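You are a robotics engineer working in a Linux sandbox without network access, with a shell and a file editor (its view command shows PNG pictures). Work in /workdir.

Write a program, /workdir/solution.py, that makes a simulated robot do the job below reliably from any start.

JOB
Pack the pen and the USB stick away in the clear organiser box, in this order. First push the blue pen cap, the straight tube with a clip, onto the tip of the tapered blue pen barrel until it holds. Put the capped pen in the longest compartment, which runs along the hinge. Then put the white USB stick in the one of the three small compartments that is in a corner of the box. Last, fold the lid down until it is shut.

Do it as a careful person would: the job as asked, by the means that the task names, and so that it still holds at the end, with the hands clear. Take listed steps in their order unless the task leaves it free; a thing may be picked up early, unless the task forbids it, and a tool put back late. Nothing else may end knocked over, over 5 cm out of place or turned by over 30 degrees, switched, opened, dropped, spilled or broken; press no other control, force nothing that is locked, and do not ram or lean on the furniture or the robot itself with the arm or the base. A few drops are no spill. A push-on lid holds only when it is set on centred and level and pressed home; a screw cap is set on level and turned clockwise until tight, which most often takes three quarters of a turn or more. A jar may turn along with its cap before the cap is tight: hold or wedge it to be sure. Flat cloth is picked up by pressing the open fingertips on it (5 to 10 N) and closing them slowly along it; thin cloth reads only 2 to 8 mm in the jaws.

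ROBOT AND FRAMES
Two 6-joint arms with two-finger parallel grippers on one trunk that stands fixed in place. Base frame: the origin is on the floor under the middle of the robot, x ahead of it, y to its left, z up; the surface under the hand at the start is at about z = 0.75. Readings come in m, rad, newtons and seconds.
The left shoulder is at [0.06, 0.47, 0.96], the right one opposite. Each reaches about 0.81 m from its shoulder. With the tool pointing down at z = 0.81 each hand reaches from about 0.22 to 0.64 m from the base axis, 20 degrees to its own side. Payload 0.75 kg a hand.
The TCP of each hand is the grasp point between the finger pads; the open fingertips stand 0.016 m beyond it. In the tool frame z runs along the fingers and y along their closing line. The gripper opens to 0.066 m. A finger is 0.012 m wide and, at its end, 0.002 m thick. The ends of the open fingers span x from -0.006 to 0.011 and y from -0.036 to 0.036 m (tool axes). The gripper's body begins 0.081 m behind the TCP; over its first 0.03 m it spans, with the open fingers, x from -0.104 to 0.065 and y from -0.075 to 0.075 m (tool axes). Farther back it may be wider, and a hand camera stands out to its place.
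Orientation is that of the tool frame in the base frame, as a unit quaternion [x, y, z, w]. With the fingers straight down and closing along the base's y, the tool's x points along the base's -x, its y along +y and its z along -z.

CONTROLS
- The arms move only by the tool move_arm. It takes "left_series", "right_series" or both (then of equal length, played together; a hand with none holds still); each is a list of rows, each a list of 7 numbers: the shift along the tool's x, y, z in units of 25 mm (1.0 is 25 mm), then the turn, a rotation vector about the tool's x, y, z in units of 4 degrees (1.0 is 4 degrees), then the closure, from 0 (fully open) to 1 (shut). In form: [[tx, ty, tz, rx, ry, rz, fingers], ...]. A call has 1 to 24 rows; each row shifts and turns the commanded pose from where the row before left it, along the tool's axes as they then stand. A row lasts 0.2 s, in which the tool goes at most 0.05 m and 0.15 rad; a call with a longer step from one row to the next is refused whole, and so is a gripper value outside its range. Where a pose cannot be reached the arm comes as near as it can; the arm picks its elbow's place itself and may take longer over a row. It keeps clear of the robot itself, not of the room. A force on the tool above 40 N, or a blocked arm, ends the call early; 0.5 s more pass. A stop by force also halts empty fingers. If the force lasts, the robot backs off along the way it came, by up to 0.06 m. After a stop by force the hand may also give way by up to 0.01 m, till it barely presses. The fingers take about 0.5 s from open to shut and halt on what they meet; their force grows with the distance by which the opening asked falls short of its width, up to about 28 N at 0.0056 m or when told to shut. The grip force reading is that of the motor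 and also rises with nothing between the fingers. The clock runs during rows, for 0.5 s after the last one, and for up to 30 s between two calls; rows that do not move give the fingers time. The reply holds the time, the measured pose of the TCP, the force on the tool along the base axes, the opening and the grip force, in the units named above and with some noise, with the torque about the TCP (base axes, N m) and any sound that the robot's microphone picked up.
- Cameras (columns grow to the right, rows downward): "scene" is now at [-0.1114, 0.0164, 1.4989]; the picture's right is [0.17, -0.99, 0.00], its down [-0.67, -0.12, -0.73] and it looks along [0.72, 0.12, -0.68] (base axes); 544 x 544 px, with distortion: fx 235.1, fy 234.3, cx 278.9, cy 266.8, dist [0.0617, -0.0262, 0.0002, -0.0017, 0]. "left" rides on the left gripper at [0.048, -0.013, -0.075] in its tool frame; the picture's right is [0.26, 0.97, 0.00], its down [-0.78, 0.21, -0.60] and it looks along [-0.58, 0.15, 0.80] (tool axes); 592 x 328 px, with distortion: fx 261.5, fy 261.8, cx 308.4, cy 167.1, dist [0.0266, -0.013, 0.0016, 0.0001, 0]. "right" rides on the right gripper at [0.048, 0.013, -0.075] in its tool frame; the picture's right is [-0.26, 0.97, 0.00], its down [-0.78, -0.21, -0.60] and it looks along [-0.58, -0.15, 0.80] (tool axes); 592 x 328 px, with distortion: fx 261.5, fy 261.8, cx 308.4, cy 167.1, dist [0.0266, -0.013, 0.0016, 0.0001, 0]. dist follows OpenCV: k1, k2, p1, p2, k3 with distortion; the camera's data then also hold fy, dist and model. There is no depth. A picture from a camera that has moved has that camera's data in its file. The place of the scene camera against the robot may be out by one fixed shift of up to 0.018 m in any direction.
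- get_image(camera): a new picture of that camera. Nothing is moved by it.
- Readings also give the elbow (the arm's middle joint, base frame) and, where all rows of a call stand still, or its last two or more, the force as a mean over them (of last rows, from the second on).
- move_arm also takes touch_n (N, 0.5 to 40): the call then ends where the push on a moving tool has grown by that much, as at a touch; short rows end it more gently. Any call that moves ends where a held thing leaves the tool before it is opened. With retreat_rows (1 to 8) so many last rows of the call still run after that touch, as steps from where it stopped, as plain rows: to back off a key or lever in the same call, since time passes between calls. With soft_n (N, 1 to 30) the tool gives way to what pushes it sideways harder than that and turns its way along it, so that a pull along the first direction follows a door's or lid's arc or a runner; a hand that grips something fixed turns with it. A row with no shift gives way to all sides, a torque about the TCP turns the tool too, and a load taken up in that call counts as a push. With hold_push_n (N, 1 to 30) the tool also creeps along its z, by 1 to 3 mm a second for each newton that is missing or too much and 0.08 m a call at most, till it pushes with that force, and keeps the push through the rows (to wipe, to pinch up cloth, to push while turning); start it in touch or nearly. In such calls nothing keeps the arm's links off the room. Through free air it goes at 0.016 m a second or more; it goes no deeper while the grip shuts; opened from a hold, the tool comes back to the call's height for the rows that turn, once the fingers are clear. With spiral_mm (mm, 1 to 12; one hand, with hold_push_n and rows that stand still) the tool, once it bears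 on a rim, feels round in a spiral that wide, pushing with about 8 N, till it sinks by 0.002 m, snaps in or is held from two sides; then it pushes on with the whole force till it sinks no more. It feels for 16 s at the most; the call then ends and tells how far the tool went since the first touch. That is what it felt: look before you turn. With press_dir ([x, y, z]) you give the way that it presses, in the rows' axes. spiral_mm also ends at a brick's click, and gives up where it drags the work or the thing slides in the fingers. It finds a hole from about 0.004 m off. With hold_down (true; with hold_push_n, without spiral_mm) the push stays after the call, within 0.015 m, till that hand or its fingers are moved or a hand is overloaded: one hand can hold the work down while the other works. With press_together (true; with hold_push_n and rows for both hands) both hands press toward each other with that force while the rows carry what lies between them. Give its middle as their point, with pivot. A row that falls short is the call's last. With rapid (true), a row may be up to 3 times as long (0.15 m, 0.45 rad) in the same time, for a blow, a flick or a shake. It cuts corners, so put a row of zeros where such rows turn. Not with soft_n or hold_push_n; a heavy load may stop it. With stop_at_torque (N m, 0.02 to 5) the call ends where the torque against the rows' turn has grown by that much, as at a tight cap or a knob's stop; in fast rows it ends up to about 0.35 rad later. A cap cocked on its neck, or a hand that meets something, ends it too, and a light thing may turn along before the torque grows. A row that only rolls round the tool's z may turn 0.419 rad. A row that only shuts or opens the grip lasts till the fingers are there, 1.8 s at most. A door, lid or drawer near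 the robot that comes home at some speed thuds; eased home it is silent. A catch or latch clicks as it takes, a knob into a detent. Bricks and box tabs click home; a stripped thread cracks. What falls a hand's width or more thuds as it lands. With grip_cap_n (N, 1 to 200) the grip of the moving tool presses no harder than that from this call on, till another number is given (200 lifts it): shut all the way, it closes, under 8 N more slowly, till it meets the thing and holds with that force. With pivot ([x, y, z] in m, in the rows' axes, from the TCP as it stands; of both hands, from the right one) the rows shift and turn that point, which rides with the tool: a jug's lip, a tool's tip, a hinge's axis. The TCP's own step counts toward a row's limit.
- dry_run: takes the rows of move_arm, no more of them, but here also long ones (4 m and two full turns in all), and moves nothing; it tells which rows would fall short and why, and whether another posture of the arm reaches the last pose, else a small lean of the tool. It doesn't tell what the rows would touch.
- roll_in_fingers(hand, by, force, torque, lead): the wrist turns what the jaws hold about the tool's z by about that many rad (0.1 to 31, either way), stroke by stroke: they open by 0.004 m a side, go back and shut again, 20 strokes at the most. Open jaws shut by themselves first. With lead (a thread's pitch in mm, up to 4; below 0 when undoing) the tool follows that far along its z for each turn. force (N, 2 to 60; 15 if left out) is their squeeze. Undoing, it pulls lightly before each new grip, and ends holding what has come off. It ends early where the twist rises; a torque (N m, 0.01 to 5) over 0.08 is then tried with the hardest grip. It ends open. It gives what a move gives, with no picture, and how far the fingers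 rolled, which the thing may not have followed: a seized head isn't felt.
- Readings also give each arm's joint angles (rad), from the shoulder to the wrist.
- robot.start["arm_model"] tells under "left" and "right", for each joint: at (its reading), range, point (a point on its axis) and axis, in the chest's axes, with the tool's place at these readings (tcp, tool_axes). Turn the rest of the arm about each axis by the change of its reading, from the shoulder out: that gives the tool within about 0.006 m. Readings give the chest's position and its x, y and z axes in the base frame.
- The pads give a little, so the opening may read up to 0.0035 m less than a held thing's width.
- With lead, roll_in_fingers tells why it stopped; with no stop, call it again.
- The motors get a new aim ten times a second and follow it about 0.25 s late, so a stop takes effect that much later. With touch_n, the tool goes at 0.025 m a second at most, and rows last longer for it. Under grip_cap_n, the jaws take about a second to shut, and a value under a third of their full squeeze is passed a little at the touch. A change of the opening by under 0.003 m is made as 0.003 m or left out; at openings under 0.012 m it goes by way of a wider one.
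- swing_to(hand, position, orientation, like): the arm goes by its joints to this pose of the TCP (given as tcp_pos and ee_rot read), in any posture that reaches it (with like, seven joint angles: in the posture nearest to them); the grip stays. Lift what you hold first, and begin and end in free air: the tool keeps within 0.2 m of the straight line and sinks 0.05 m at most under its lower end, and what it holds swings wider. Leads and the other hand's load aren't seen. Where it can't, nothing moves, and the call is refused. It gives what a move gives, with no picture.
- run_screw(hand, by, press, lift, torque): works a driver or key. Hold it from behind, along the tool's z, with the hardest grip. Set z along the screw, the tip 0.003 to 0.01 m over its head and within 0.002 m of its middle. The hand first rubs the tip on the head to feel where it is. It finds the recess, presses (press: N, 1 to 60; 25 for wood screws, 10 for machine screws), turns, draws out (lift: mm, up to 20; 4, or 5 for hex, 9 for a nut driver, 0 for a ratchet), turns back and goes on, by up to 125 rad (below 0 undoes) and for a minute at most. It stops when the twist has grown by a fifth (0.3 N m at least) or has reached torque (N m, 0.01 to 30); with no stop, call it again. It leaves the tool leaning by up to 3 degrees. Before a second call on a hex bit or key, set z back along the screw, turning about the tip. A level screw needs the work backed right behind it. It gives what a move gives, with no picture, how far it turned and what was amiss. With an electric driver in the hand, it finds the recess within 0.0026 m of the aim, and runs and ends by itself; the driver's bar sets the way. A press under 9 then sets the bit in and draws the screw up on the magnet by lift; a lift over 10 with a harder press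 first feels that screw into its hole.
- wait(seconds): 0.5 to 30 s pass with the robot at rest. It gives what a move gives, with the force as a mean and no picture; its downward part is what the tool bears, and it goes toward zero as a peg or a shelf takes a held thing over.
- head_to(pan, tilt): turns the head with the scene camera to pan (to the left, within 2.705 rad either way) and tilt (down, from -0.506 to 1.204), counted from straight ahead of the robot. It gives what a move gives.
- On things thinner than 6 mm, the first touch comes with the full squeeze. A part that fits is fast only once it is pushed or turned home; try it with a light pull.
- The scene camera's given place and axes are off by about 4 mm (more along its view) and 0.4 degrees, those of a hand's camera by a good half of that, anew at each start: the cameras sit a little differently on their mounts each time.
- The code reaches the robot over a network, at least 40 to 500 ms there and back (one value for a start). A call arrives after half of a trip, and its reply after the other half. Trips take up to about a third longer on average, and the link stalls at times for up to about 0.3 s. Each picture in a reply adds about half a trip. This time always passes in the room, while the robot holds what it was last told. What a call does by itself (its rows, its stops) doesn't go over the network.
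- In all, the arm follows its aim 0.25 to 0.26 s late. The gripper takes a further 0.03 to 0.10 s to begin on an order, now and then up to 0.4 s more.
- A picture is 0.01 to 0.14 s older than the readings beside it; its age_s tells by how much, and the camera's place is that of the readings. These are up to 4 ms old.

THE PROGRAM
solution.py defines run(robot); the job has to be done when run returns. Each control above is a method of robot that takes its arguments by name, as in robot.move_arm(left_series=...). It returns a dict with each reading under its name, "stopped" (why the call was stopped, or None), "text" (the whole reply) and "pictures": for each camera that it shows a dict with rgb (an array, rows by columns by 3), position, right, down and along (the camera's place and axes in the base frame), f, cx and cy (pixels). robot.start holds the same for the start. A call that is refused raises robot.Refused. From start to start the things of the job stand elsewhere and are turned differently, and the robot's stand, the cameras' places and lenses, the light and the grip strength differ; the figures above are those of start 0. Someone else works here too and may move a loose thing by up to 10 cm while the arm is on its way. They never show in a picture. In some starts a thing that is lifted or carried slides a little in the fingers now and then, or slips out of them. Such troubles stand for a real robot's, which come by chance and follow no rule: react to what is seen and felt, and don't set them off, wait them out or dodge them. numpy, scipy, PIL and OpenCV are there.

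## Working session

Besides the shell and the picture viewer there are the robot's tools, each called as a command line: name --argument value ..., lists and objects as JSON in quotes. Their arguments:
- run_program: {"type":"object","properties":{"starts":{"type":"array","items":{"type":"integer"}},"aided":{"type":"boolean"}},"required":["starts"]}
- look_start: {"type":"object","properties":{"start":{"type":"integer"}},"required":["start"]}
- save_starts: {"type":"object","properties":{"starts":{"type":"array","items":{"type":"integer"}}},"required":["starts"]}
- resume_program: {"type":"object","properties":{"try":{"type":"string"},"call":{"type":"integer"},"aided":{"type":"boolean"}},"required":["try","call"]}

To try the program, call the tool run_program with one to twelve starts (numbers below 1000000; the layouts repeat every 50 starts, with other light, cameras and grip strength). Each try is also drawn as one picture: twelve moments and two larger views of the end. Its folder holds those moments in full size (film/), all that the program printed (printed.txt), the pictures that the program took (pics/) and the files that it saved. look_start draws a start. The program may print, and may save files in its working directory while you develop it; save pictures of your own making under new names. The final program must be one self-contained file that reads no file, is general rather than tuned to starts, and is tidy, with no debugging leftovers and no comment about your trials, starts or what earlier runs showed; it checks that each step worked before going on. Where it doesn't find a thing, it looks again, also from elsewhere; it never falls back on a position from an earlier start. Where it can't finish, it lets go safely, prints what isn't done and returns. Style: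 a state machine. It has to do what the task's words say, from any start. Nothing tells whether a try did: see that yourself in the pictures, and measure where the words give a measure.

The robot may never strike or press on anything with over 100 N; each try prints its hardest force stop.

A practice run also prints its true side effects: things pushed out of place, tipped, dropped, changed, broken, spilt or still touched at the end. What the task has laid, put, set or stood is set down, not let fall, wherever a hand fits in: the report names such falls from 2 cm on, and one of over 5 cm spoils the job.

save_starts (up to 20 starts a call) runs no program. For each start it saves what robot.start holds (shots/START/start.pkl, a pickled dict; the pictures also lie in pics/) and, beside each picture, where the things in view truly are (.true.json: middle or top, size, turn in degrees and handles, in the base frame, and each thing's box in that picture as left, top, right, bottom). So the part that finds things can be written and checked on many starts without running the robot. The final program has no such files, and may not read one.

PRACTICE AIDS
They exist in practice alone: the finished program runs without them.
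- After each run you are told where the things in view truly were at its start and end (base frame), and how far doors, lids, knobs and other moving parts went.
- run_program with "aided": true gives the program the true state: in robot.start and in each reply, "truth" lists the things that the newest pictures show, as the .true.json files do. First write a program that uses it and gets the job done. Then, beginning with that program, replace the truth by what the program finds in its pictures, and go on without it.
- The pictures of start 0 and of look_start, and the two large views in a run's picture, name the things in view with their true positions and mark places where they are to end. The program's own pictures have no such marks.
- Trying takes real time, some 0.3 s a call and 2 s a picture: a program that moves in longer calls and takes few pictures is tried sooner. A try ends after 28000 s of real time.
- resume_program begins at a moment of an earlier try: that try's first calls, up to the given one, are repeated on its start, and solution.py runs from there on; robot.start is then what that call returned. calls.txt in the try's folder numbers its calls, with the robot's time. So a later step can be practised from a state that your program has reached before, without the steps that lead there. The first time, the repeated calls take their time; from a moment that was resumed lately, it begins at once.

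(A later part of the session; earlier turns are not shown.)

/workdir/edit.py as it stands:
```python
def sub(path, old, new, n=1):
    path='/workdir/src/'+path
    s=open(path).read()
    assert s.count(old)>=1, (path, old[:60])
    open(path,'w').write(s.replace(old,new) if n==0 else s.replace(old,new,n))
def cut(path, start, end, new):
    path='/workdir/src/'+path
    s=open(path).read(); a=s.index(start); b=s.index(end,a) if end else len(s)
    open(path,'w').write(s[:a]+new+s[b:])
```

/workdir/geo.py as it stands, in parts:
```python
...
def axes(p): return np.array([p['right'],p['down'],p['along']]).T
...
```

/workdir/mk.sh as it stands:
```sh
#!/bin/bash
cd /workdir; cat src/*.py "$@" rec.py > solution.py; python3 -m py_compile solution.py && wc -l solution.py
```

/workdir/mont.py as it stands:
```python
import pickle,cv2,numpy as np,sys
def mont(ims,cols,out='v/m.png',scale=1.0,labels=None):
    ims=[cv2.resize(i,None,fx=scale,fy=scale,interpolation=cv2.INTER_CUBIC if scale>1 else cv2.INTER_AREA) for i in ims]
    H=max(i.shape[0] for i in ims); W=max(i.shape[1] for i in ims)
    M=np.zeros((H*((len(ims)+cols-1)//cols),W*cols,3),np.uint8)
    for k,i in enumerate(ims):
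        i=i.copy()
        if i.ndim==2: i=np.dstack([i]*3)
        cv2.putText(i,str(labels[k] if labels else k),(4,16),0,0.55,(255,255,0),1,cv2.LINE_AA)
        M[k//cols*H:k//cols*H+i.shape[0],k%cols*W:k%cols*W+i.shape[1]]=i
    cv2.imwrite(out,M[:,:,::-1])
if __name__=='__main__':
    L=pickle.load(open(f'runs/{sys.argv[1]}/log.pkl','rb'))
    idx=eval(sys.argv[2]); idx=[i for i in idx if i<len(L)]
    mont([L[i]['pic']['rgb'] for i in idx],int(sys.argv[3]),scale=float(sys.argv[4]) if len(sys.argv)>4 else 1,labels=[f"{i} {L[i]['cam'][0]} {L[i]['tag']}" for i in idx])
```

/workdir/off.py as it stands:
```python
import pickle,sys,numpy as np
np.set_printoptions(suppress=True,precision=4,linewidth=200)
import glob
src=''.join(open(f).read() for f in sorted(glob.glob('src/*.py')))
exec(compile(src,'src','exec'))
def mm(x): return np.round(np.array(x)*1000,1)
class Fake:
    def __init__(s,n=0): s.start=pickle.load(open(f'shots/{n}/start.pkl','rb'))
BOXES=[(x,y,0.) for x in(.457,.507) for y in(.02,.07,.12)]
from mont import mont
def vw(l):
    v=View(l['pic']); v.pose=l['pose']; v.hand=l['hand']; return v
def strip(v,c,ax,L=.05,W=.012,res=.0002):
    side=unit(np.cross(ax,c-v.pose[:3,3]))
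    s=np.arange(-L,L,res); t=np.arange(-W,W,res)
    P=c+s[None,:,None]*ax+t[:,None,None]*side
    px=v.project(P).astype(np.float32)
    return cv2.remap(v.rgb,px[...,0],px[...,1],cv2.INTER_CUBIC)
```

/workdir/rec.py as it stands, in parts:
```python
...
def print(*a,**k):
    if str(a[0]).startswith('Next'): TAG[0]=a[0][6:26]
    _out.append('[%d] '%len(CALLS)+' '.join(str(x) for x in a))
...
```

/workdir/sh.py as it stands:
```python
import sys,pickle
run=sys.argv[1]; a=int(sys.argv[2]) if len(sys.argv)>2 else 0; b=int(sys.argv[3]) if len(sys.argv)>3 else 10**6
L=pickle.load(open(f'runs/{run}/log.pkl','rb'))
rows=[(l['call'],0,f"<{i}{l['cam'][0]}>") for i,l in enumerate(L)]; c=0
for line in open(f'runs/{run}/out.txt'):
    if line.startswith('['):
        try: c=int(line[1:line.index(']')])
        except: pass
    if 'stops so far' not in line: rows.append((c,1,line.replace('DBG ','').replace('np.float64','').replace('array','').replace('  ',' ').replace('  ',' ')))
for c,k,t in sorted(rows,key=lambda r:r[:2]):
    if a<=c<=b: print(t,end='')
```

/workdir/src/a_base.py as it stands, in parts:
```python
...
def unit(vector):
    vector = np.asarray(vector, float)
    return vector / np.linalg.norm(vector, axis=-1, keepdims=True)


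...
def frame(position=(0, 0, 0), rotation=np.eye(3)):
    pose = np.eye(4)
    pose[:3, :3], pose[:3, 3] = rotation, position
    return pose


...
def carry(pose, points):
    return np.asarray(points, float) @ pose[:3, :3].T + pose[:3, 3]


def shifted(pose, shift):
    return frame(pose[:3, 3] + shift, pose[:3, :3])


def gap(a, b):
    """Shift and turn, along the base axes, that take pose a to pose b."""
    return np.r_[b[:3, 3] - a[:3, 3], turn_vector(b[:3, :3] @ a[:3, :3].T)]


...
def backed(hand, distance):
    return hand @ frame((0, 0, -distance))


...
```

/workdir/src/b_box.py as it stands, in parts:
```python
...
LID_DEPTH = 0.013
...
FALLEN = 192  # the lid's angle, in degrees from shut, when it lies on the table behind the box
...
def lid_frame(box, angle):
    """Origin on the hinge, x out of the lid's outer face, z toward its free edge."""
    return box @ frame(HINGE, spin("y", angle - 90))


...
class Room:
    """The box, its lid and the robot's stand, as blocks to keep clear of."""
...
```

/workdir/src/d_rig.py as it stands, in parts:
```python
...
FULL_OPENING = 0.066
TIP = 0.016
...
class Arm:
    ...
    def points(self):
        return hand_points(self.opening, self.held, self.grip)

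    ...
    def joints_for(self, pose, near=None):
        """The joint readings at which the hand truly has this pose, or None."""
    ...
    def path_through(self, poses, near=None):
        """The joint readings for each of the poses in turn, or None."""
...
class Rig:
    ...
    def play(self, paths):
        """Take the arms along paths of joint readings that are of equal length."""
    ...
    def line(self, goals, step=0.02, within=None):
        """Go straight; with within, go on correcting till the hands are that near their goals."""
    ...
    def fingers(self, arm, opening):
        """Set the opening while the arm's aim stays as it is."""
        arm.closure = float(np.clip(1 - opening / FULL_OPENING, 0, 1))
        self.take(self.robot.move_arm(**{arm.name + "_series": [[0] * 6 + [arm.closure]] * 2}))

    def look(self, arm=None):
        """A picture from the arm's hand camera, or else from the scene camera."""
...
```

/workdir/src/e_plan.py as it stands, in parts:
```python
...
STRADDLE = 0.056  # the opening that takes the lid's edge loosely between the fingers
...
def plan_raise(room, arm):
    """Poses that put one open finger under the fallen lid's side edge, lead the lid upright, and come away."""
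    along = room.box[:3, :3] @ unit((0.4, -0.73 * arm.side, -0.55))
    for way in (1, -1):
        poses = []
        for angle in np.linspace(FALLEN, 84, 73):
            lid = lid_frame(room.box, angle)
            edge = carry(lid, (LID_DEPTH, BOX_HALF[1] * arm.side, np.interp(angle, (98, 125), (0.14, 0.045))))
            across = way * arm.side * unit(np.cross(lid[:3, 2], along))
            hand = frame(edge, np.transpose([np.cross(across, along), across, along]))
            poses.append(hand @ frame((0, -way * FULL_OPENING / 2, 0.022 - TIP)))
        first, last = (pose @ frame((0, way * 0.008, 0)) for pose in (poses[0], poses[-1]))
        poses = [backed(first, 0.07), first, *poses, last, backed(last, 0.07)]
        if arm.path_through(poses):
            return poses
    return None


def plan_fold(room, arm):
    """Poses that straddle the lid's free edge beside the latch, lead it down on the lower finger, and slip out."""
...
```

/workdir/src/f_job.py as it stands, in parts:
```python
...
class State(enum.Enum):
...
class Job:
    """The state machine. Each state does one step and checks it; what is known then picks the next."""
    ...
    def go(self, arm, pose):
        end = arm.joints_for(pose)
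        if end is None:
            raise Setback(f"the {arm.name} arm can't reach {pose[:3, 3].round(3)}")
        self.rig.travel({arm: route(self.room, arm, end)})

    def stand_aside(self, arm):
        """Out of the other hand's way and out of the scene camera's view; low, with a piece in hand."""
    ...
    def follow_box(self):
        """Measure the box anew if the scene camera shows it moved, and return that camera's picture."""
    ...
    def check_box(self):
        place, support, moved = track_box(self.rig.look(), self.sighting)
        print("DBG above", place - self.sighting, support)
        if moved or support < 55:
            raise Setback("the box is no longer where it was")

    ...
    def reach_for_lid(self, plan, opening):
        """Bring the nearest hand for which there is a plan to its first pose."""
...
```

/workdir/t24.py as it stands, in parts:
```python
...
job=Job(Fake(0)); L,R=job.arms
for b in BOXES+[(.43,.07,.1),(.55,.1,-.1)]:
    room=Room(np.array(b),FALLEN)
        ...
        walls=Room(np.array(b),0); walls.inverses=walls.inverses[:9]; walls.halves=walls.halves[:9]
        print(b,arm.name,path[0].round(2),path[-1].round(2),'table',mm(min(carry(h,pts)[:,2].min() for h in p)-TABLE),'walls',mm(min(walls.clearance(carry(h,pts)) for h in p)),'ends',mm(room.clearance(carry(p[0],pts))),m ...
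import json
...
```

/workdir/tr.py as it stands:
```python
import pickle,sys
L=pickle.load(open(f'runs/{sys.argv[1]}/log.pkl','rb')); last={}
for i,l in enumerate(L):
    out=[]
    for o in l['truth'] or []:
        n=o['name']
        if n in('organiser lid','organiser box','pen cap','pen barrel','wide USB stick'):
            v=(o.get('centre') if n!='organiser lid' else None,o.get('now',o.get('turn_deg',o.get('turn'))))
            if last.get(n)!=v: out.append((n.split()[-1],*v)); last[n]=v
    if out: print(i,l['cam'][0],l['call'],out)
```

run_program --starts '[16,7]' --aided true

```text
start 16: the program ran to its end; ended at 106 s after 60 calls; force stops 0; side effects: none; picture: runs/018_start16/film.png
truly, at the start (base frame, m): pen barrel middle [0.34, 0.0, 0.756], turned -90.0 degrees; organiser's long back compartment top [0.554, 0.018, 0.752], turned -90.0 degrees; wide USB stick middle [0.47, -0.269, 0.755], turned 66.0 degrees; organiser's right small compartment top [0.461, -0.056, 0.752], turned -90.0 degrees; organiser lid middle [0.614, 0.07, 0.904], turned to 86.0 degrees (shut 0.0, open 191.0); organiser latch middle [0.593, 0.07, 1.01], turned to 26.0 degrees (shut 0.0, open 80.0); pen cap middle [0.309, 0.15, 0.758], turned -90.0 degrees; organiser box middle [0.507, 0.07, 0.777], turned -90.0 degrees
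truly, at the end (base frame, m): pen barrel middle [0.34, 0.0, 0.756], turned -90.0 degrees; organiser's long back compartment top [0.555, 0.019, 0.752], turned -90.0 degrees; wide USB stick middle [0.47, -0.269, 0.755], turned 66.0 degrees; organiser's right small compartment top [0.461, -0.056, 0.752], turned -90.0 degrees; organiser lid middle [0.707, 0.071, 0.772], turned to 191.9 degrees (shut 0.0, open 191.0); pen cap middle [0.309, 0.15, 0.758], turned -90.0 degrees; organiser box middle [0.508, 0.07, 0.777], turned -90.0 degrees
truly, parts that move: organiser lid turns from 0 (shut) to 191 (open) degrees: 86 at the start, 86 to 191.9 on the way, 191.9 at the end; organiser latch turns from 0 (shut) to 80 (open) degrees: 26 at the start, 26 to 26.1 on the way, 26.1 at the end
Traceback (most recent call last):
  File "solution.py", line 1645, in run
    try: _run(rec)
         ~~~~^^^^^
  File "solution.py", line 1589, in run
    Job(robot).run()
    ~~~~~~~~~~~~~~^^
  File "solution.py", line 1171, in run
    self.steps[self.state]()
    ~~~~~~~~~~~~~~~~~~~~~~^^
  File "solution.py", line 1597, in _survey2
    rig.fingers(arm,STRADDLE); self.go(arm,poses[0]); rig.line({arm:poses[1]},0.01)
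                                           ~~~~~^^^
TypeError: 'NoneType' object is not subscriptable

all last):
  File "solution.py", line 1645, in run
    try: _run(rec)
         ~~~~^^^^^
  File "solution.py", line 1589, in run
    Job(robot).run()
    ~~~~~~~~~~~~~~^^
  File "solution.py", line 1171, in run
    self.steps[self.state]()
    ~~~~~~~~~~~~~~~~~~~~~~^^
  File "solution.py", line 1597, in _survey2
    rig.fingers(arm,STRADDLE); self.go(arm,poses[0]); rig.line({arm:poses[1]},0.01)
                                           ~~~~~^^^
TypeError: 'NoneType' object is not subscriptable

start 7: the program ran to its end; ended at 177 s after 92 calls; force stops 0; side effects: none; picture: runs/018_start7/film.png
truly, at the start (base frame, m): pen barrel middle [0.29, -0.05, 0.756], turned -90.0 degrees; organiser's long back compartment top [0.504, -0.032, 0.752], turned -90.0 degrees; wide USB stick middle [0.359, -0.362, 0.755], turned -154.0 degrees; organiser's right small compartment top [0.411, -0.106, 0.752], turned -90.0 degrees; organiser lid middle [0.564, 0.02, 0.904], turned to 86.0 degrees (shut 0.0, open 191.0); organiser latch middle [0.543, 0.02, 1.01], turned to 26.0 degrees (shut 0.0, open 80.0); pen cap middle [0.259, 0.1, 0.758], turned -90.0 degrees; organiser box middle [0.457, 0.02, 0.777], turned -90.0 degrees
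truly, at the end (base frame, m): pen barrel middle [0.29, -0.05, 0.756], turned -90.0 degrees; organiser's long back compartment top [0.504, -0.032, 0.752], turned -90.0 degrees; wide USB stick middle [0.359, -0.362, 0.755], turned -154.0 degrees; organiser's right small compartment top [0.411, -0.107, 0.752], turned -90.0 degrees; organiser lid middle [0.657, 0.02, 0.772], turned to 191.9 degrees (shut 0.0, open 191.0); pen cap middle [0.259, 0.1, 0.758], turned -90.0 degrees; organiser box middle [0.457, 0.02, 0.777], turned -90.0 degrees
truly, parts that move: organiser lid turns from 0 (shut) to 191 (open) degrees: 86 at the start, 86 to 191.9 on the way, 191.9 at the end; organiser latch turns from 0 (shut) to 80 (open) degrees: 26 at the start, 26 to 26.1 on the way, 26.1 at the end
Traceback (most recent call last):
  File "solution.py", line 1645, in run
    try: _run(rec)
         ~~~~^^^^^
  File "solution.py", line 1589, in run
    Job(robot).run()
    ~~~~~~~~~~~~~~^^
  File "solution.py", line 1171, in run
    self.steps[self.state]()
    ~~~~~~~~~~~~~~~~~~~~~~^^
  File "solution.py", line 1597, in _survey2
    rig.fingers(arm,STRADDLE); self.go(arm,poses[0]); rig.line({arm:poses[1]},0.01)
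                                           ~~~~~^^^
TypeError: 'NoneType' object is not subscriptable

all last):
  File "solution.py", line 1645, in run
    try: _run(rec)
         ~~~~^^^^^
  File "solution.py", line 1589, in run
    Job(robot).run()
    ~~~~~~~~~~~~~~^^
  File "solution.py", line 1171, in run
    self.steps[self.state]()
    ~~~~~~~~~~~~~~~~~~~~~~^^
  File "solution.py", line 1597, in _survey2
    rig.fingers(arm,STRADDLE); self.go(arm,poses[0]); rig.line({arm:poses[1]},0.01)
                                           ~~~~~^^^
TypeError: 'NoneType' object is not subscriptable
```

```bash
cd /workdir; python3 sh.py 018_start16 | cut -c1-200 | head -30; python3 sh.py 018_start7 | cut -c1-200 | head -30
```

```text
[0] Next: measure the box.
<0s><1l><2l><3l><4l><5l><6r><7r><8r><9r><10r>[27] cal [0.5125 0.0724 0.006 ] [94, 140, 149, 151, 137, 166, 148, 141, 121, 158]
[27] cal [0.5123 0.0723 0.0057] [93, 140, 152, 152, 136, 166, 146, 132, 136, 120, 156]
[27] cal [0.5123 0.0722 0.0057] [93, 140, 152, 152, 130, 166, 147, 140, 140, 121, 158]
[27] lid 88 0.79 0.02
[31] Setback: a straight move is out of reach.
[34] Next: measure the box.
<11s><12l><13l><14l><15l><16l><17r><18r><19r><20r><21r>[59] cal [0.5115 0.0743 0.0096] [91, 137, 112, 136, 137, 165, 145, 143, 136, 111, 162]
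[59] cal [0.5115 0.0743 0.0096] [91, 136, 111, 136, 135, 166, 145, 137, 136, 109, 162]
[59] cal [0.5114 0.0744 0.0096] [91, 137, 114, 145, 131, 165, 145, 138, 131, 110, 162]
[59] lid 70 0.08 0.35
[60] Traceback (most recent call last):
 File "solution.py", line 1645, in run
 try: _run(rec)
   ~~~~^^^^^
 File "solution.py", line 1589, in run
 Job(robot).run()
 ~~~~~~~~~~~~~~^^
 File "solution.py", line 1171, in run
 self.steps[self.state]()
 ~~~~~~~~~~~~~~~~~~~~~~^^
 File "solution.py", line 1597, in _survey2
 rig.fingers(arm,STRADDLE); self.go(arm,poses[0]); rig.line({arm:poses[1]},0.01)
           ~~~~~^^^
TypeError: 'NoneType' object is not subscriptable

[0] Next: measure the box.
<0s><1l><2l><3l><4l><5l><6r><7r><8r><9r><10r>[27] cal [0.4624 0.0179 0.0014] [155, 138, 131, 153, 120, 164, 142, 123, 125, 99, 162]
[27] cal [0.4622 0.018 0.0012] [156, 138, 131, 155, 119, 164, 141, 124, 129, 103, 159]
[27] cal [0.4622 0.0178 0.001 ] [156, 138, 131, 155, 120, 164, 140, 120, 127, 101, 151]
[27] lid 87 0.83 0.0
[31] Setback: a straight move is out of reach.
[34] Next: measure the box.
<11s><12l><13l><14l><15l><16l><17r><18r><19r><20r><21r>[59] cal [0.4606 0.0217 0.0039] [146, 126, 102, 117, 122, 169, 133, 125, 134, 99, 166]
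[59] cal [0.4605 0.0216 0.0036] [144, 126, 102, 125, 120, 169, 133, 124, 134, 104, 166]
[59] cal [0.4605 0.0216 0.0037] [144, 126, 102, 118, 121, 169, 133, 124, 134, 105, 165]
[59] lid 89 0.85 0.0
[63] Setback: a straight move is out of reach.
[66] Next: measure the box.
<22s><23l><24l><25l><26l><27l><28r><29r><30r><31r><32r>[91] cal [0.461 0.0198 0.0044] [151, 126, 99, 136, 111, 163, 145, 123, 131, 101, 157]
[91] cal [0.4611 0.0199 0.0043] [148, 126, 98, 135, 114, 163, 145, 122, 129, 96, 170]
[91] cal [0.461 0.0198 0.0042] [151, 126, 99, 135, 111, 163, 145, 120, 129, 100, 164]
[91] lid 70 0.13 0.63
[92] Traceback (most recent call last):
 File "solution.py", line 1645, in run
 try: _run(rec)
   ~~~~^^^^^
 File "solution.py", line 1589, in run
 Job(robot).run()
 ~~~~~~~~~~~~~~^^
 File "solution.py", line 1171, in run
 self.steps[self.state]()
 ~~~~~~~~~~~~~~~~~~~~~~^^
 File "solution.py", line 1597, in _survey2
 rig.fingers(arm,STRADDLE); self.go(arm,poses[0]); rig.line({arm:poses[1]},0.01)
           ~~~~~^^^
```

```bash
cd /workdir; cat > x2.py <<'EOF'

# ---- practice only: tip the lid over backward, then let the job go on from the lid steps ----
_survey=Job.survey
def _survey2(self):
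    _survey(self)
    rig,arm=self.rig,self.left
    poses=plan_fold(self.room,arm)
    rig.fingers(arm,STRADDLE); self.go(arm,poses[0]); rig.line({arm:poses[1]},0.01)
    rig.line({arm:shifted(poses[1],[0.028,0,-0.005])},0.01)
    rig.line({arm:shifted(arm.pose,[-0.06,0,0.04])},0.01)
    self.stand_aside(arm)
    self.done|={State.JOIN,State.STOW_PEN,State.STOW_STICK}
Job.survey=_survey2
EOF
./mk.sh x2.py
```

```text
1649 solution.py
```

run_program --starts '[16]' --aided true

```text
start 16: the program ran to its end; ended at 645 s after 309 calls; force stops 0; side effects: none; picture: runs/019_start16/film.png
truly, at the start (base frame, m): pen barrel middle [0.34, 0.0, 0.756], turned -90.0 degrees; organiser's long back compartment top [0.554, 0.018, 0.752], turned -90.0 degrees; wide USB stick middle [0.47, -0.269, 0.755], turned 66.0 degrees; organiser's right small compartment top [0.461, -0.056, 0.752], turned -90.0 degrees; organiser lid middle [0.614, 0.07, 0.904], turned to 86.0 degrees (shut 0.0, open 191.0); organiser latch middle [0.593, 0.07, 1.01], turned to 26.0 degrees (shut 0.0, open 80.0); pen cap middle [0.309, 0.15, 0.758], turned -90.0 degrees; organiser box middle [0.507, 0.07, 0.777], turned -90.0 degrees
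truly, at the end (base frame, m): pen barrel middle [0.34, 0.0, 0.756], turned -90.0 degrees; organiser's long back compartment top [0.56, -0.008, 0.752], turned -99.0 degrees; wide USB stick middle [0.47, -0.269, 0.755], turned 66.0 degrees; organiser's right small compartment top [0.456, -0.068, 0.752], turned -99.0 degrees; organiser lid middle [0.719, 0.02, 0.772], turned to 191.7 degrees (shut 0.0, open 191.0); pen cap middle [0.309, 0.15, 0.758], turned -90.0 degrees
truly, parts that move: organiser lid turns from 0 (shut) to 191 (open) degrees: 86 at the start, 86 to 193.4 on the way, 191.7 at the end; organiser latch turns from 0 (shut) to 80 (open) degrees: 26 at the start, 26 to 26.7 on the way, 26.7 at the end
Setback: the lid has fallen back.
[122] Setback: the lid still lies behind the box.
[148] Setback: the lid still lies behind the box.
[174] Setback: the lid still lies behind the box.
[200] Setback: the lid still lies behind the box.
[227] Setback: the lid still lies behind the box.
[255] Setback: the lid still lies behind the box.
[282] Setback: the lid still lies behind the box.
[308] Setback: the lid still lies behind the box.
[309] Not done: fold the lid down; make sure that the lid is shut.
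```

```bash
cd /workdir; python3 sh.py 019_start16 27 150 | cut -c1-200; python3 tr.py 019_start16 | head -20| cut -c1-200; cat runs/019_start16/calls.txt | sed -n 88,122p | cut -c1-150
```

```text
[27] cal [0.5126 0.0721 0.0045] [94, 140, 154, 154, 130, 168, 150, 140, 120, 155]
[27] cal [0.5123 0.0722 0.0046] [95, 140, 155, 147, 132, 166, 150, 135, 140, 119, 155]
[27] cal [0.5122 0.0721 0.0042] [94, 140, 155, 150, 132, 167, 149, 135, 141, 119, 154]
[27] lid 88 0.77 0.03
[30] Setback: a straight move is out of reach.
[33] Next: measure the box.
<11s><12l><13l><14l><15l><16l><17r><18r><19r><20r><21r>[58] cal [0.5113 0.0742 0.0068] [96, 137, 119, 141, 123, 167, 143, 143, 132, 111, 170]
[58] cal [0.5113 0.0742 0.0068] [98, 137, 116, 144, 125, 167, 143, 142, 134, 115, 170]
[58] cal [0.5112 0.0741 0.0068] [95, 136, 117, 141, 123, 167, 143, 140, 131, 113, 169]
[58] lid 89 0.78 0.0
[61] Setback: a straight move is out of reach.
[64] Next: measure the box.
<22s><23l><24l><25l><26l><27l><28r><29r><30r><31r><32r>[89] cal [0.5099 0.075 0.0059] [137, 136, 123, 141, 128, 169, 145, 149, 132, 117, 162]
[89] cal [0.5098 0.0751 0.0064] [138, 137, 125, 150, 121, 170, 145, 146, 134, 113, 163]
[89] cal [0.5096 0.075 0.0065] [138, 138, 118, 130, 122, 169, 145, 146, 131, 115, 163]
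[89] lid 87 0.92 0.0
[95] Next: fold the lid down.
<33s>[96] box [ 0.0003 0.0001 -0.0002] 129
[96] lid 70 0.1 0.62
[96] Setback: the lid has fallen back.
[97] Next: raise the lid, which has fallen back.
<34s>[98] box [ 0.0004 -0.  -0.0011] 126
<35s>[101] above [ 0.0004 -0.0002 -0.0026] 133
<36s>[110] box [ 0.002 -0.0047 -0.0286] 127
<37l><38l><39l><40l><41l>[122] remeasured [ 0.5117 0.0702 -0.0233] [ 0.5115 0.0703 -0.0159]
[122] lid 70 0.14 0.63
[122] Setback: the lid still lies behind the box.
[123] Next: raise the lid, which has fallen back.
<42s>[124] box [ 0.  -0.0001 0.0015] 126
<43s>[127] above [-0.0003 0.  0.0031] 134
<44s>[136] box [ 0.004 -0.0011 -0.0217] 120
<45l><46l><47l><48l><49l>[148] remeasured [ 0.5157 0.0691 -0.045 ] [ 0.516 0.0692 -0.0454]
[148] lid 70 0.21 0.65
[148] Setback: the lid still lies behind the box.
[149] Next: raise the lid, which has fallen back.
<50s>[150] box [ 0.0003 -0.0001 -0.0023] 118
0 s 5 [('barrel', [0.34, 0.0, 0.756], None), ('stick', [0.47, -0.269, 0.755], None), ('lid', None, 86.0), ('cap', [0.309, 0.15, 0.758], None), ('box', [0.507, 0.07, 0.777], None)]
33 s 96 [('lid', None, 191.9)]
36 s 110 [('box', [0.509, 0.065, 0.777], None)]
44 s 136 [('lid', None, 191.7), ('box', [0.513, 0.064, 0.777], None)]
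52 s 162 [('box', [0.514, 0.059, 0.777], None)]
60 s 188 [('box', [0.516, 0.052, 0.777], None)]
69 l 218 [('box', [0.519, 0.041, 0.777], None)]
77 l 246 [('box', [0.521, 0.05, 0.777], None)]
85 l 273 [('box', [0.522, 0.04, 0.777], None)]
93 l 299 [('box', [0.521, 0.05, 0.777], None)]
88 152.2 s get_image
89 155.2 s move_arm
90 160.9 s move_arm
91 164.3 s move_arm
92 166.6 s move_arm
93 167.8 s move_arm
94 169.9 s move_arm
95 173.3 s move_arm
96 173.4 s get_image
97 175.1 s wait
98 175.2 s get_image
99 176.3 s move_arm
100 181.6 s move_arm
101 181.7 s get_image
102 184.4 s move_arm
103 189.8 s move_arm
104 195.2 s move_arm
105 200.6 s move_arm
106 202.6 s move_arm
107 203.8 s move_arm
108 205.9 s move_arm
109 210.5 s move_arm
110 210.5 s get_image
111 216.1 s move_arm
112 218.2 s move_arm
113 218.3 s get_image
114 220.7 s move_arm
115 220.8 s get_image
116 223.4 s move_arm
117 223.5 s get_image
118 225.8 s move_arm
119 225.8 s get_image
120 228.8 s move_arm
121 228.9 s get_image
122 231.9 s move_arm
```

View /workdir/runs/019_start16/film.png

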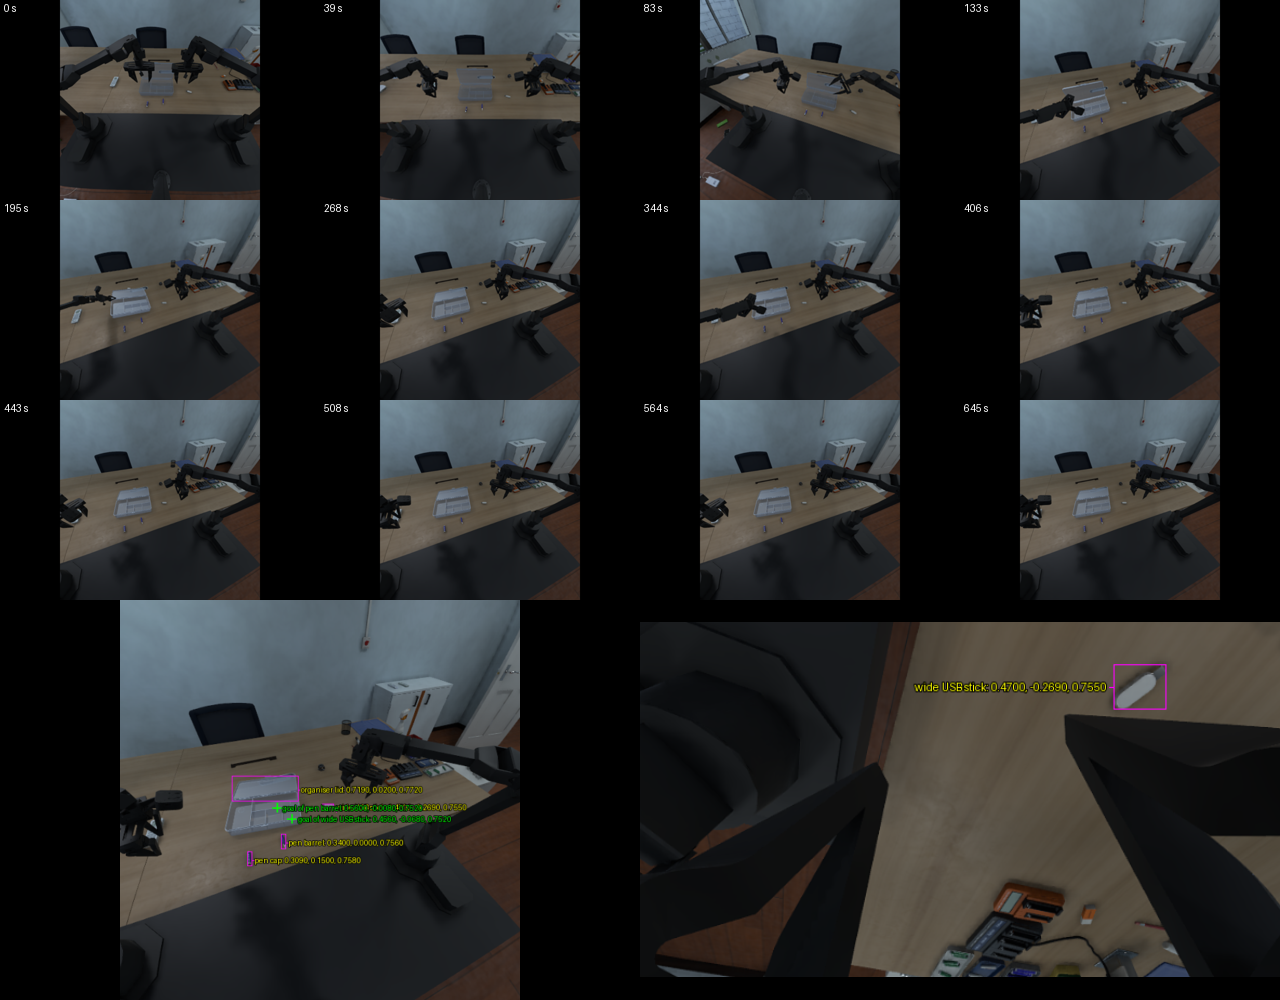

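```bash
cd /workdir; cat > x3.py <<'EOF'

RESUME=('019_start16',101)
def _raise(self):
    rig = self.rig
    self.follow_box()
    arm, poses = self.reach_for_lid(plan_raise, FULL_OPENING)
    self.check_box()
    rig.look(arm)
    rig.line({arm: poses[1]}, step=0.008)
    rig.look(arm); print('DBG in',(gap(poses[1],arm.pose)*1000).round(1),arm.force)
    for k in range(2,len(poses)-3,8):
        part=poses[k:min(k+8,len(poses)-3)]
        rig.play({arm: arm.path_through(part, arm.q)})
        rig.look(arm); print('DBG k',k,(gap(part[-1],arm.pose)*1000).round(1),arm.force)
    raise RuntimeError
Job.raise_lid=_raise
EOF
./mk.sh x2.py x3.py
```

```text
1665 solution.py
```

resume_program --try "019_start16" --call 101 --aided true

```text
start 16: the program ran to its end; ended at 220 s after 21 calls; force stops 0; side effects: none; picture: runs/020_start16/film.png
truly, at the start (base frame, m): pen barrel middle [0.34, 0.0, 0.756], turned -90.0 degrees; organiser's long back compartment top [0.554, 0.018, 0.752], turned -90.0 degrees; wide USB stick middle [0.47, -0.269, 0.755], turned 66.0 degrees; organiser's right small compartment top [0.461, -0.056, 0.752], turned -90.0 degrees; organiser lid middle [0.614, 0.07, 0.904], turned to 86.0 degrees (shut 0.0, open 191.0); organiser latch middle [0.593, 0.07, 1.01], turned to 26.0 degrees (shut 0.0, open 80.0); pen cap middle [0.309, 0.15, 0.758], turned -90.0 degrees; organiser box middle [0.507, 0.07, 0.777], turned -90.0 degrees
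truly, at the end (base frame, m): pen barrel middle [0.34, 0.0, 0.756], turned -90.0 degrees; organiser's long back compartment top [0.555, 0.007, 0.752], turned -91.0 degrees; wide USB stick middle [0.47, -0.269, 0.755], turned 66.0 degrees; organiser's right small compartment top [0.46, -0.066, 0.752], turned -91.0 degrees; organiser lid middle [0.709, 0.056, 0.772], turned to 191.9 degrees (shut 0.0, open 191.0); organiser box middle [0.509, 0.06, 0.777], turned -91.0 degrees; organiser latch middle [0.816, 0.054, 0.763], turned to 26.1 degrees (shut 0.0, open 80.0); pen cap middle [0.309, 0.15, 0.758], turned -90.0 degrees; white lobby remote middle [0.6, 0.55, 0.759], turned -90.0 degrees; cable port cover middle [0.8, -0.05, 0.744], turned -90.0 degrees
truly, parts that move: organiser lid turns from 0 (shut) to 191 (open) degrees: 86 at the start, 86 to 193.4 on the way, 191.9 at the end; organiser latch turns from 0 (shut) to 80 (open) degrees: 26 at the start, 26 to 26.1 on the way, 26.1 at the end
Traceback (most recent call last):
  File "solution.py", line 1661, in run
    try: _run(rec)
         ~~~~^^^^^
  File "solution.py", line 1589, in run
    Job(robot).run()
    ~~~~~~~~~~~~~~^^
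  File "solution.py", line 1171, in run
    self.steps[self.state]()
    ~~~~~~~~~~~~~~~~~~~~~~^^
  File "solution.py", line 1617, in _raise
    raise RuntimeError
RuntimeError

k: a straight move is out of reach.
[61] Setback: a straight move is out of reach.
[96] Setback: the lid has fallen back.
[122] Traceback (most recent call last):
  File "solution.py", line 1661, in run
    try: _run(rec)
         ~~~~^^^^^
  File "solution.py", line 1589, in run
    Job(robot).run()
    ~~~~~~~~~~~~~~^^
  File "solution.py", line 1171, in run
    self.steps[self.state]()
    ~~~~~~~~~~~~~~~~~~~~~~^^
  File "solution.py", line 1617, in _raise
    raise RuntimeError
RuntimeError
```

```bash
cd /workdir; python3 sh.py 020_start16 101 121 | cut -c1-200; python3 tr.py 020_start16 | tail -12| cut -c1-200; python3 mont.py 020_start16 "range(36,45)" 3 0.9
```

```text
<35s>[101] above [ 0.0004 -0.0002 -0.0026] 133
<36l><37l>[104] in [-0.3 -0.4 -0.8 0. 3. 3.6] [-19.6 3.3 5.7]
<38l>[106] k 2 [-0.1 -1.4 -2.8 -1.6 10.6 -1.1] [ 21.8 -3.6 -12.3]
<39l>[108] k 10 [ 1.6 -0.1 -2.8 4.4 9.3 4.4] [ 19.8 -3.9 -11.3]
<40l>[110] k 18 [ 1.6 -1.4 -1.3 -2.5 9.9 7.7] [ 17.2 -4.5 -11.8]
<41l>[112] k 26 [ 1.5 -0.4 -2.3 0.6 6.4 3. ] [ 21.7 -3.4 -10.7]
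<42l>[114] k 34 [ 1.4 -0.4 -1.4 -0.6 8.9 5.3] [ 21.2 -3.6 -11.3]
<43l>[116] k 42 [ 0.3 -1.3 2. -1.6 -1.3 -1.6] [-2.4 -0.3 -7.9]
<44l>[118] k 50 [ 1.9 0.1 2.6 1.2 -6.5 1.4] [-0.1 -0.7 -8.2]
<45l>[120] k 58 [ 1.6 -0.8 1.6 -1.6 -3.3 0.1] [20.3 -4.3 -3.7]
0 s 5 [('barrel', [0.34, 0.0, 0.756], None), ('stick', [0.47, -0.269, 0.755], None), ('lid', None, 86.0), ('cap', [0.309, 0.15, 0.758], None), ('box', [0.507, 0.07, 0.777], None)]
33 s 96 [('lid', None, 191.9)]
38 l 106 [('lid', None, 192.3), ('box', [0.508, 0.069, 0.779], None)]
39 l 108 [('lid', None, 193.4), ('box', [0.511, 0.068, 0.783], None)]
40 l 110 [('box', [0.511, 0.066, 0.788], None)]
41 l 112 [('lid', None, 193.3), ('box', [0.51, 0.064, 0.792], None)]
42 l 114 [('box', [0.509, 0.062, 0.796], None)]
43 l 116 [('lid', None, 191.9), ('box', [0.509, 0.06, 0.778], None)]
44 l 118 [('box', [0.509, 0.06, 0.777], None)]
```

View /workdir/v/m.png

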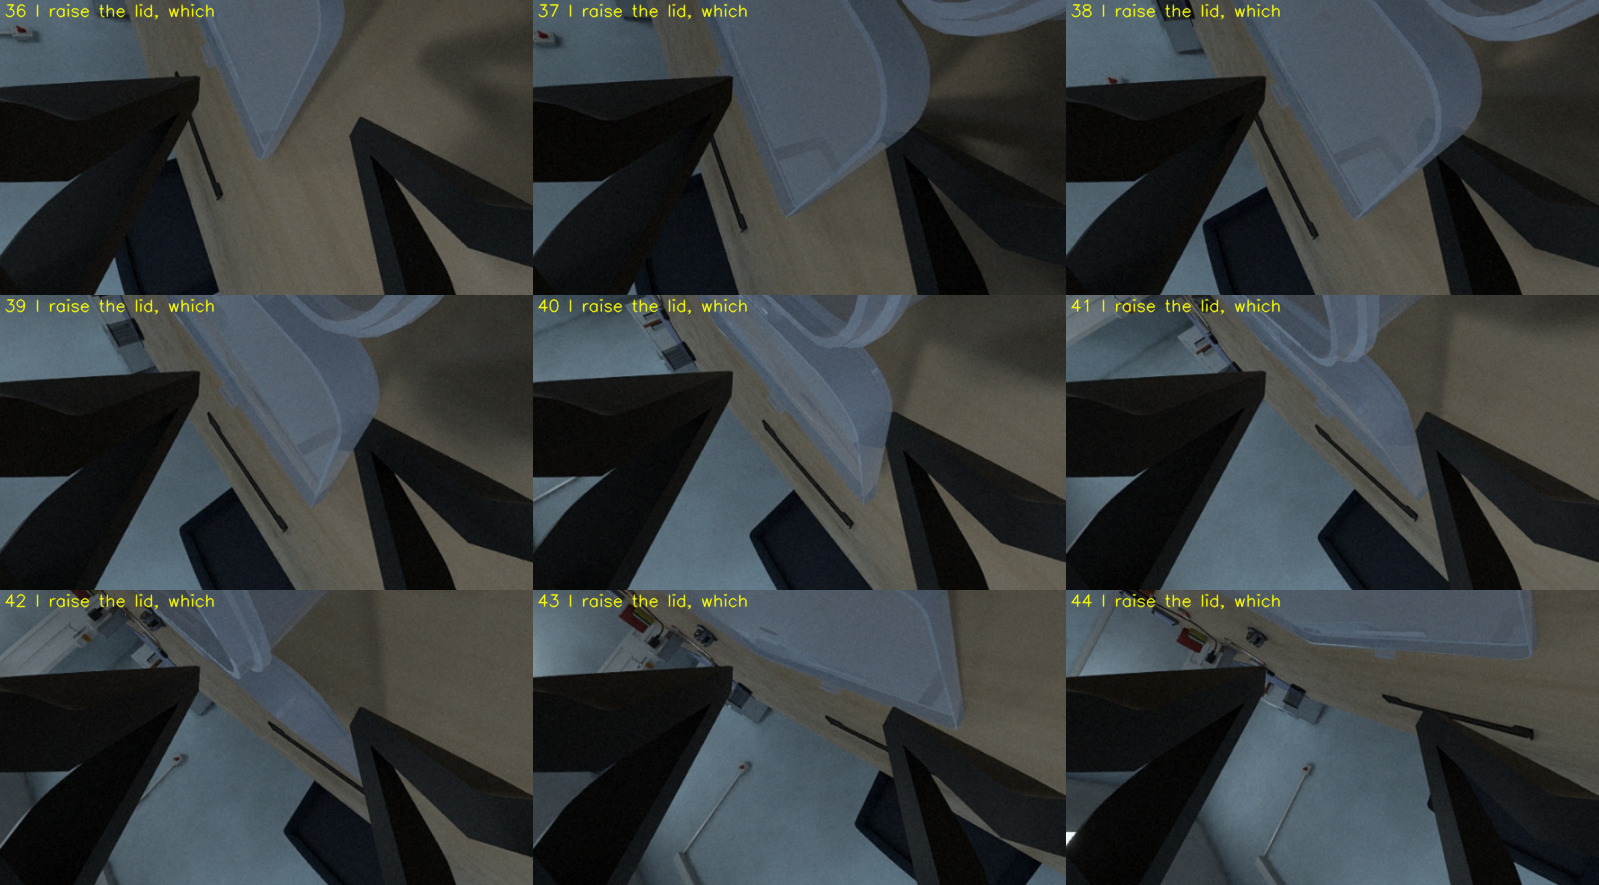

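```bash
cd /workdir; cat > e.py <<'EOF'
from edit import *
sub('e_plan.py','np.interp(angle, (98, 125), (0.14, 0.045))','np.interp(angle, (98, 125), (0.14, 0.105))')
sub('e_plan.py','0.022 - TIP)))','0.021 - TIP)))')
sub('e_plan.py','''        first, last = (pose @ frame((0, way * 0.008, 0)) for pose in (poses[0], poses[-1]))''','''        first, last = poses[0] @ frame((0, way * 0.002, 0)), poses[-1] @ frame((0, way * 0.008, 0))''')
sub('e_plan.py','''    """Poses that put one open finger under the fallen lid's side edge, lead the lid upright, and come away."""''','''    """Poses that put one open finger under the fallen lid's side edge, lead the lid upright, and come away.

    Nearer to the hinge than the lid's middle, the finger would lift the light box instead.
    """''')
EOF
python3 e.py; python3 t24.py | head -16 | cut -c1-150; sed -i "s/RESUME=('019_start16',101)/RESUME=('019_start16',98)/; s/    raise RuntimeError/    for pose, step in zip(poses[-3:], (0.001, 0.003, 0.01)):\n        rig.line({arm: pose}, step); rig.look(arm)\n    self.room = Room(self.room.place, 86); self.stand_aside(arm); self.see_lid(self.follow_box()); assert self.room.lid!=FALLEN/" x3.py; ./mk.sh x2.py x3.py
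```

```text
(0.457, 0.02, 0.0) left [ 0.2   0.85  1.33  1.35  0.71 -0.39] [ 0.25  0.22  1.88  1.27  0.69 -1.84] table 3.1 walls 23.2 ends 24.8 26.5
(0.457, 0.02, 0.0) right [0.28 0.88 1.27 1.34 0.66 2.82] [0.35 0.26 1.83 1.27 0.61 1.37] table 3.1 walls 2.9 ends 24.8 26.5
(0.457, 0.07, 0.0) left [ 0.1   0.83  1.38  1.34  0.78 -0.45] [ 0.12  0.2   1.92  1.26  0.79 -1.9 ] table 3.1 walls 23.2 ends 24.8 26.5
(0.457, 0.07, 0.0) right None
(0.457, 0.12, 0.0) left [ 0.    0.82  1.39  1.3   0.86 -0.49] [-0.01  0.19  1.93  1.22  0.9  -1.96] table 3.1 walls 23.2 ends 24.8 26.5
(0.457, 0.12, 0.0) right None
(0.507, 0.02, 0.0) left None
(0.507, 0.02, 0.0) right None
(0.507, 0.07, 0.0) left None
(0.507, 0.07, 0.0) right None
(0.507, 0.12, 0.0) left None
(0.507, 0.12, 0.0) right None
(0.43, 0.07, 0.1) left [ 0.1   0.67  1.71  1.58  0.69 -0.7 ] [ 0.16  0.02  2.16  1.37  0.66 -1.95] table 3.1 walls 23.2 ends 24.8 26.5
(0.43, 0.07, 0.1) right None
(0.55, 0.1, -0.1) left None
(0.55, 0.1, -0.1) right None
1670 solution.py
```

resume_program --try "019_start16" --call 98 --aided true

```text
start 16: the program ran to its end; ended at 205 s after 15 calls; force stops 0; side effects: none; picture: runs/021_start16/film.png
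truly, at the start (base frame, m): pen barrel middle [0.34, 0.0, 0.756], turned -90.0 degrees; organiser's long back compartment top [0.554, 0.018, 0.752], turned -90.0 degrees; wide USB stick middle [0.47, -0.269, 0.755], turned 66.0 degrees; organiser's right small compartment top [0.461, -0.056, 0.752], turned -90.0 degrees; organiser lid middle [0.614, 0.07, 0.904], turned to 86.0 degrees (shut 0.0, open 191.0); organiser latch middle [0.593, 0.07, 1.01], turned to 26.0 degrees (shut 0.0, open 80.0); pen cap middle [0.309, 0.15, 0.758], turned -90.0 degrees; organiser box middle [0.507, 0.07, 0.777], turned -90.0 degrees
truly, at the end (base frame, m): pen barrel middle [0.34, 0.0, 0.756], turned -90.0 degrees; organiser's long back compartment top [0.555, 0.018, 0.752], turned -90.0 degrees; wide USB stick middle [0.47, -0.269, 0.755], turned 66.0 degrees; organiser's right small compartment top [0.461, -0.057, 0.752], turned -90.0 degrees; organiser lid middle [0.707, 0.07, 0.772], turned to 191.9 degrees (shut 0.0, open 191.0); pen cap middle [0.309, 0.15, 0.758], turned -90.0 degrees; organiser box middle [0.507, 0.07, 0.777], turned -90.0 degrees
truly, parts that move: organiser lid turns from 0 (shut) to 191 (open) degrees: 86 at the start, 86 to 191.9 on the way, 191.9 at the end; organiser latch turns from 0 (shut) to 80 (open) degrees: 26 at the start, 26 to 26.1 on the way, 26.1 at the end
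raight move is out of reach.
[61] Setback: a straight move is out of reach.
[96] Setback: the lid has fallen back.
[98] Setback: the lid is out of reach.
[100] Setback: the lid is out of reach.
[102] Setback: the lid is out of reach.
[104] Setback: the lid is out of reach.
[106] Setback: the lid is out of reach.
[108] Setback: the lid is out of reach.
[110] Setback: the lid is out of reach.
[112] Setback: the lid is out of reach.
[113] Not done: fold the lid down; make sure that the lid is shut.
```

```bash
cd /workdir; cat > t25.py <<'EOF'
from off import *
job=Job(Fake(0)); L,R=job.arms
print(L.chain.points, L.chain.axes.round(2))
room=Room(np.array((.507,.07,0)),FALLEN); arm=L
for d in ((0.4,-0.73,-0.55),(0.55,-0.63,-0.55),(0.62,-0.56,-0.55)):
  along=unit(d)
  for way in(1,-1):
    lid=lid_frame(room.box,FALLEN); edge=carry(lid,(LID_DEPTH,.1705,.105)); across=way*unit(np.cross(lid[:3,2],along))
    hand=frame(edge,np.transpose([np.cross(across,along),across,along]))@frame((0,-way*.033,.005))
    for h in (backed(hand,.07),hand):
        print(d,way,np.linalg.norm(backed(h,.2)[:3,3]-arm.chain.points[1]).round(3),arm.joints_for(h))
EOF
python3 t25.py
```

```text
[[0.06   0.4701 0.9119]
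 [0.06   0.4701 0.9599]
 [0.1099 0.3851 1.2494]
 [0.2089 0.2164 1.2912]
 [0.2585 0.1321 1.3121]
 [0.258  0.133  1.2074]] [[ 0.    0.   -1.  ]
 [ 0.86  0.51  0.  ]
 [ 0.86  0.51  0.  ]
 [-0.5   0.84 -0.21]
 [ 0.86  0.51  0.  ]
 [ 0.   -0.01  1.  ]]
(0.4, -0.73, -0.55) 1 0.553 [ 0.0965  0.9935  1.0322  1.1739  0.8454 -0.218 ]
(0.4, -0.73, -0.55) 1 0.591 None
(0.4, -0.73, -0.55) -1 0.553 [0.0966 0.9928 1.0339 1.1753 0.8433 2.9221]
(0.4, -0.73, -0.55) -1 0.591 None
(0.55, -0.63, -0.55) 1 0.518 [ 0.1578  0.8726  1.2857  1.3824  0.5769 -0.4465]
(0.55, -0.63, -0.55) 1 0.567 [ 0.2243  1.1194  0.9175  1.2065  0.5545 -0.1989]
(0.55, -0.63, -0.55) -1 0.518 [0.158  0.8722 1.2869 1.385  0.5751 2.6926]
(0.55, -0.63, -0.55) -1 0.567 [0.2245 1.1188 0.919  1.2087 0.5524 2.9405]
(0.62, -0.56, -0.55) 1 0.503 [ 0.2019  0.8296  1.3776  1.5353  0.439  -0.6065]
(0.62, -0.56, -0.55) 1 0.557 [ 0.2555  1.0792  1.0048  1.2797  0.4143 -0.2941]
(0.62, -0.56, -0.55) -1 0.503 [0.2021 0.8294 1.3786 1.5392 0.4375 2.5313]
(0.62, -0.56, -0.55) -1 0.557 [0.2557 1.0788 1.006  1.2828 0.4123 2.8444]
```

```bash
cd /workdir; cat > e.py <<'EOF'
from edit import *
sub('e_plan.py','''    along = room.box[:3, :3] @ unit((0.4, -0.73 * arm.side, -0.55))
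    for way in (1, -1):
        poses = []
''','''    for forward, way in itertools.product((0.55, 0.8, 1.05, 1.3), (1, -1)):
        along, poses = room.box[:3, :3] @ unit((forward, -arm.side, -0.65 - 0.2 * forward)), []
''')
EOF
python3 e.py; sed -i "s/BOXES+\[(.43,.07,.1),(.55,.1,-.1)\]/BOXES+[(.43,.07,.1),(.53,.1,-.1)]/; s/print(b,arm.name,path\[0\].round(2),path\[-1\].round(2)/print(b,arm.name,p[0][:3,2].round(2),path[1].round(2)/" t24.py; python3 t24.py | head -16 | cut -c1-150; ./mk.sh x2.py x3.py
```

```text
(0.457, 0.02, 0.0) left [ 0.4  -0.73 -0.55] [ 0.28  1.06  1.03  1.27  0.66 -0.23] table 3.0 walls 23.1 ends 24.7 26.4
(0.457, 0.02, 0.0) right [ 0.4   0.73 -0.55] [ 0.35  1.12  0.93  1.21  0.63 -0.11] table 3.0 walls 23.1 ends 24.7 26.4
(0.457, 0.07, 0.0) left [ 0.4  -0.73 -0.55] [ 0.19  1.02  1.12  1.3   0.72 -0.34] table 3.0 walls 23.1 ends 24.7 26.4
(0.457, 0.07, 0.0) right [ 0.53  0.66 -0.53] [ 0.47  1.14  0.9   1.2   0.38 -0.04] table 2.9 walls 14.8 ends 20.7 24.6
(0.457, 0.12, 0.0) left [ 0.4  -0.73 -0.55] [ 0.1   1.    1.18  1.3   0.79 -0.41] table 3.0 walls 23.1 ends 24.7 26.4
(0.457, 0.12, 0.0) right None
(0.507, 0.02, 0.0) left [ 0.53 -0.66 -0.53] [ 0.29  1.2   0.76  1.13  0.56 -0.04] table 2.9 walls 14.8 ends 20.7 24.6
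(0.507, 0.02, 0.0) right None
(0.507, 0.07, 0.0) left [ 0.53 -0.66 -0.53] [ 0.21  1.14  0.89  1.23  0.61 -0.2 ] table 2.9 walls 14.8 ends 20.7 24.6
(0.507, 0.07, 0.0) right None
(0.507, 0.12, 0.0) left [ 0.53 -0.66 -0.53] [ 0.12  1.1   0.97  1.28  0.67 -0.31] table 2.9 walls 14.8 ends 20.7 24.6
(0.507, 0.12, 0.0) right None
(0.43, 0.07, 0.1) left [ 0.47 -0.69 -0.55] [ 0.19  0.86  1.49  1.6   0.62 -0.64] table 3.0 walls 23.1 ends 24.7 26.4
(0.43, 0.07, 0.1) right [ 0.46  0.71 -0.53] [ 0.49  1.17  0.84  1.16  0.46 -0.03] table 2.9 walls 14.8 ends 20.7 24.6
(0.53, 0.1, -0.1) left None
(0.53, 0.1, -0.1) right None
1669 solution.py
```

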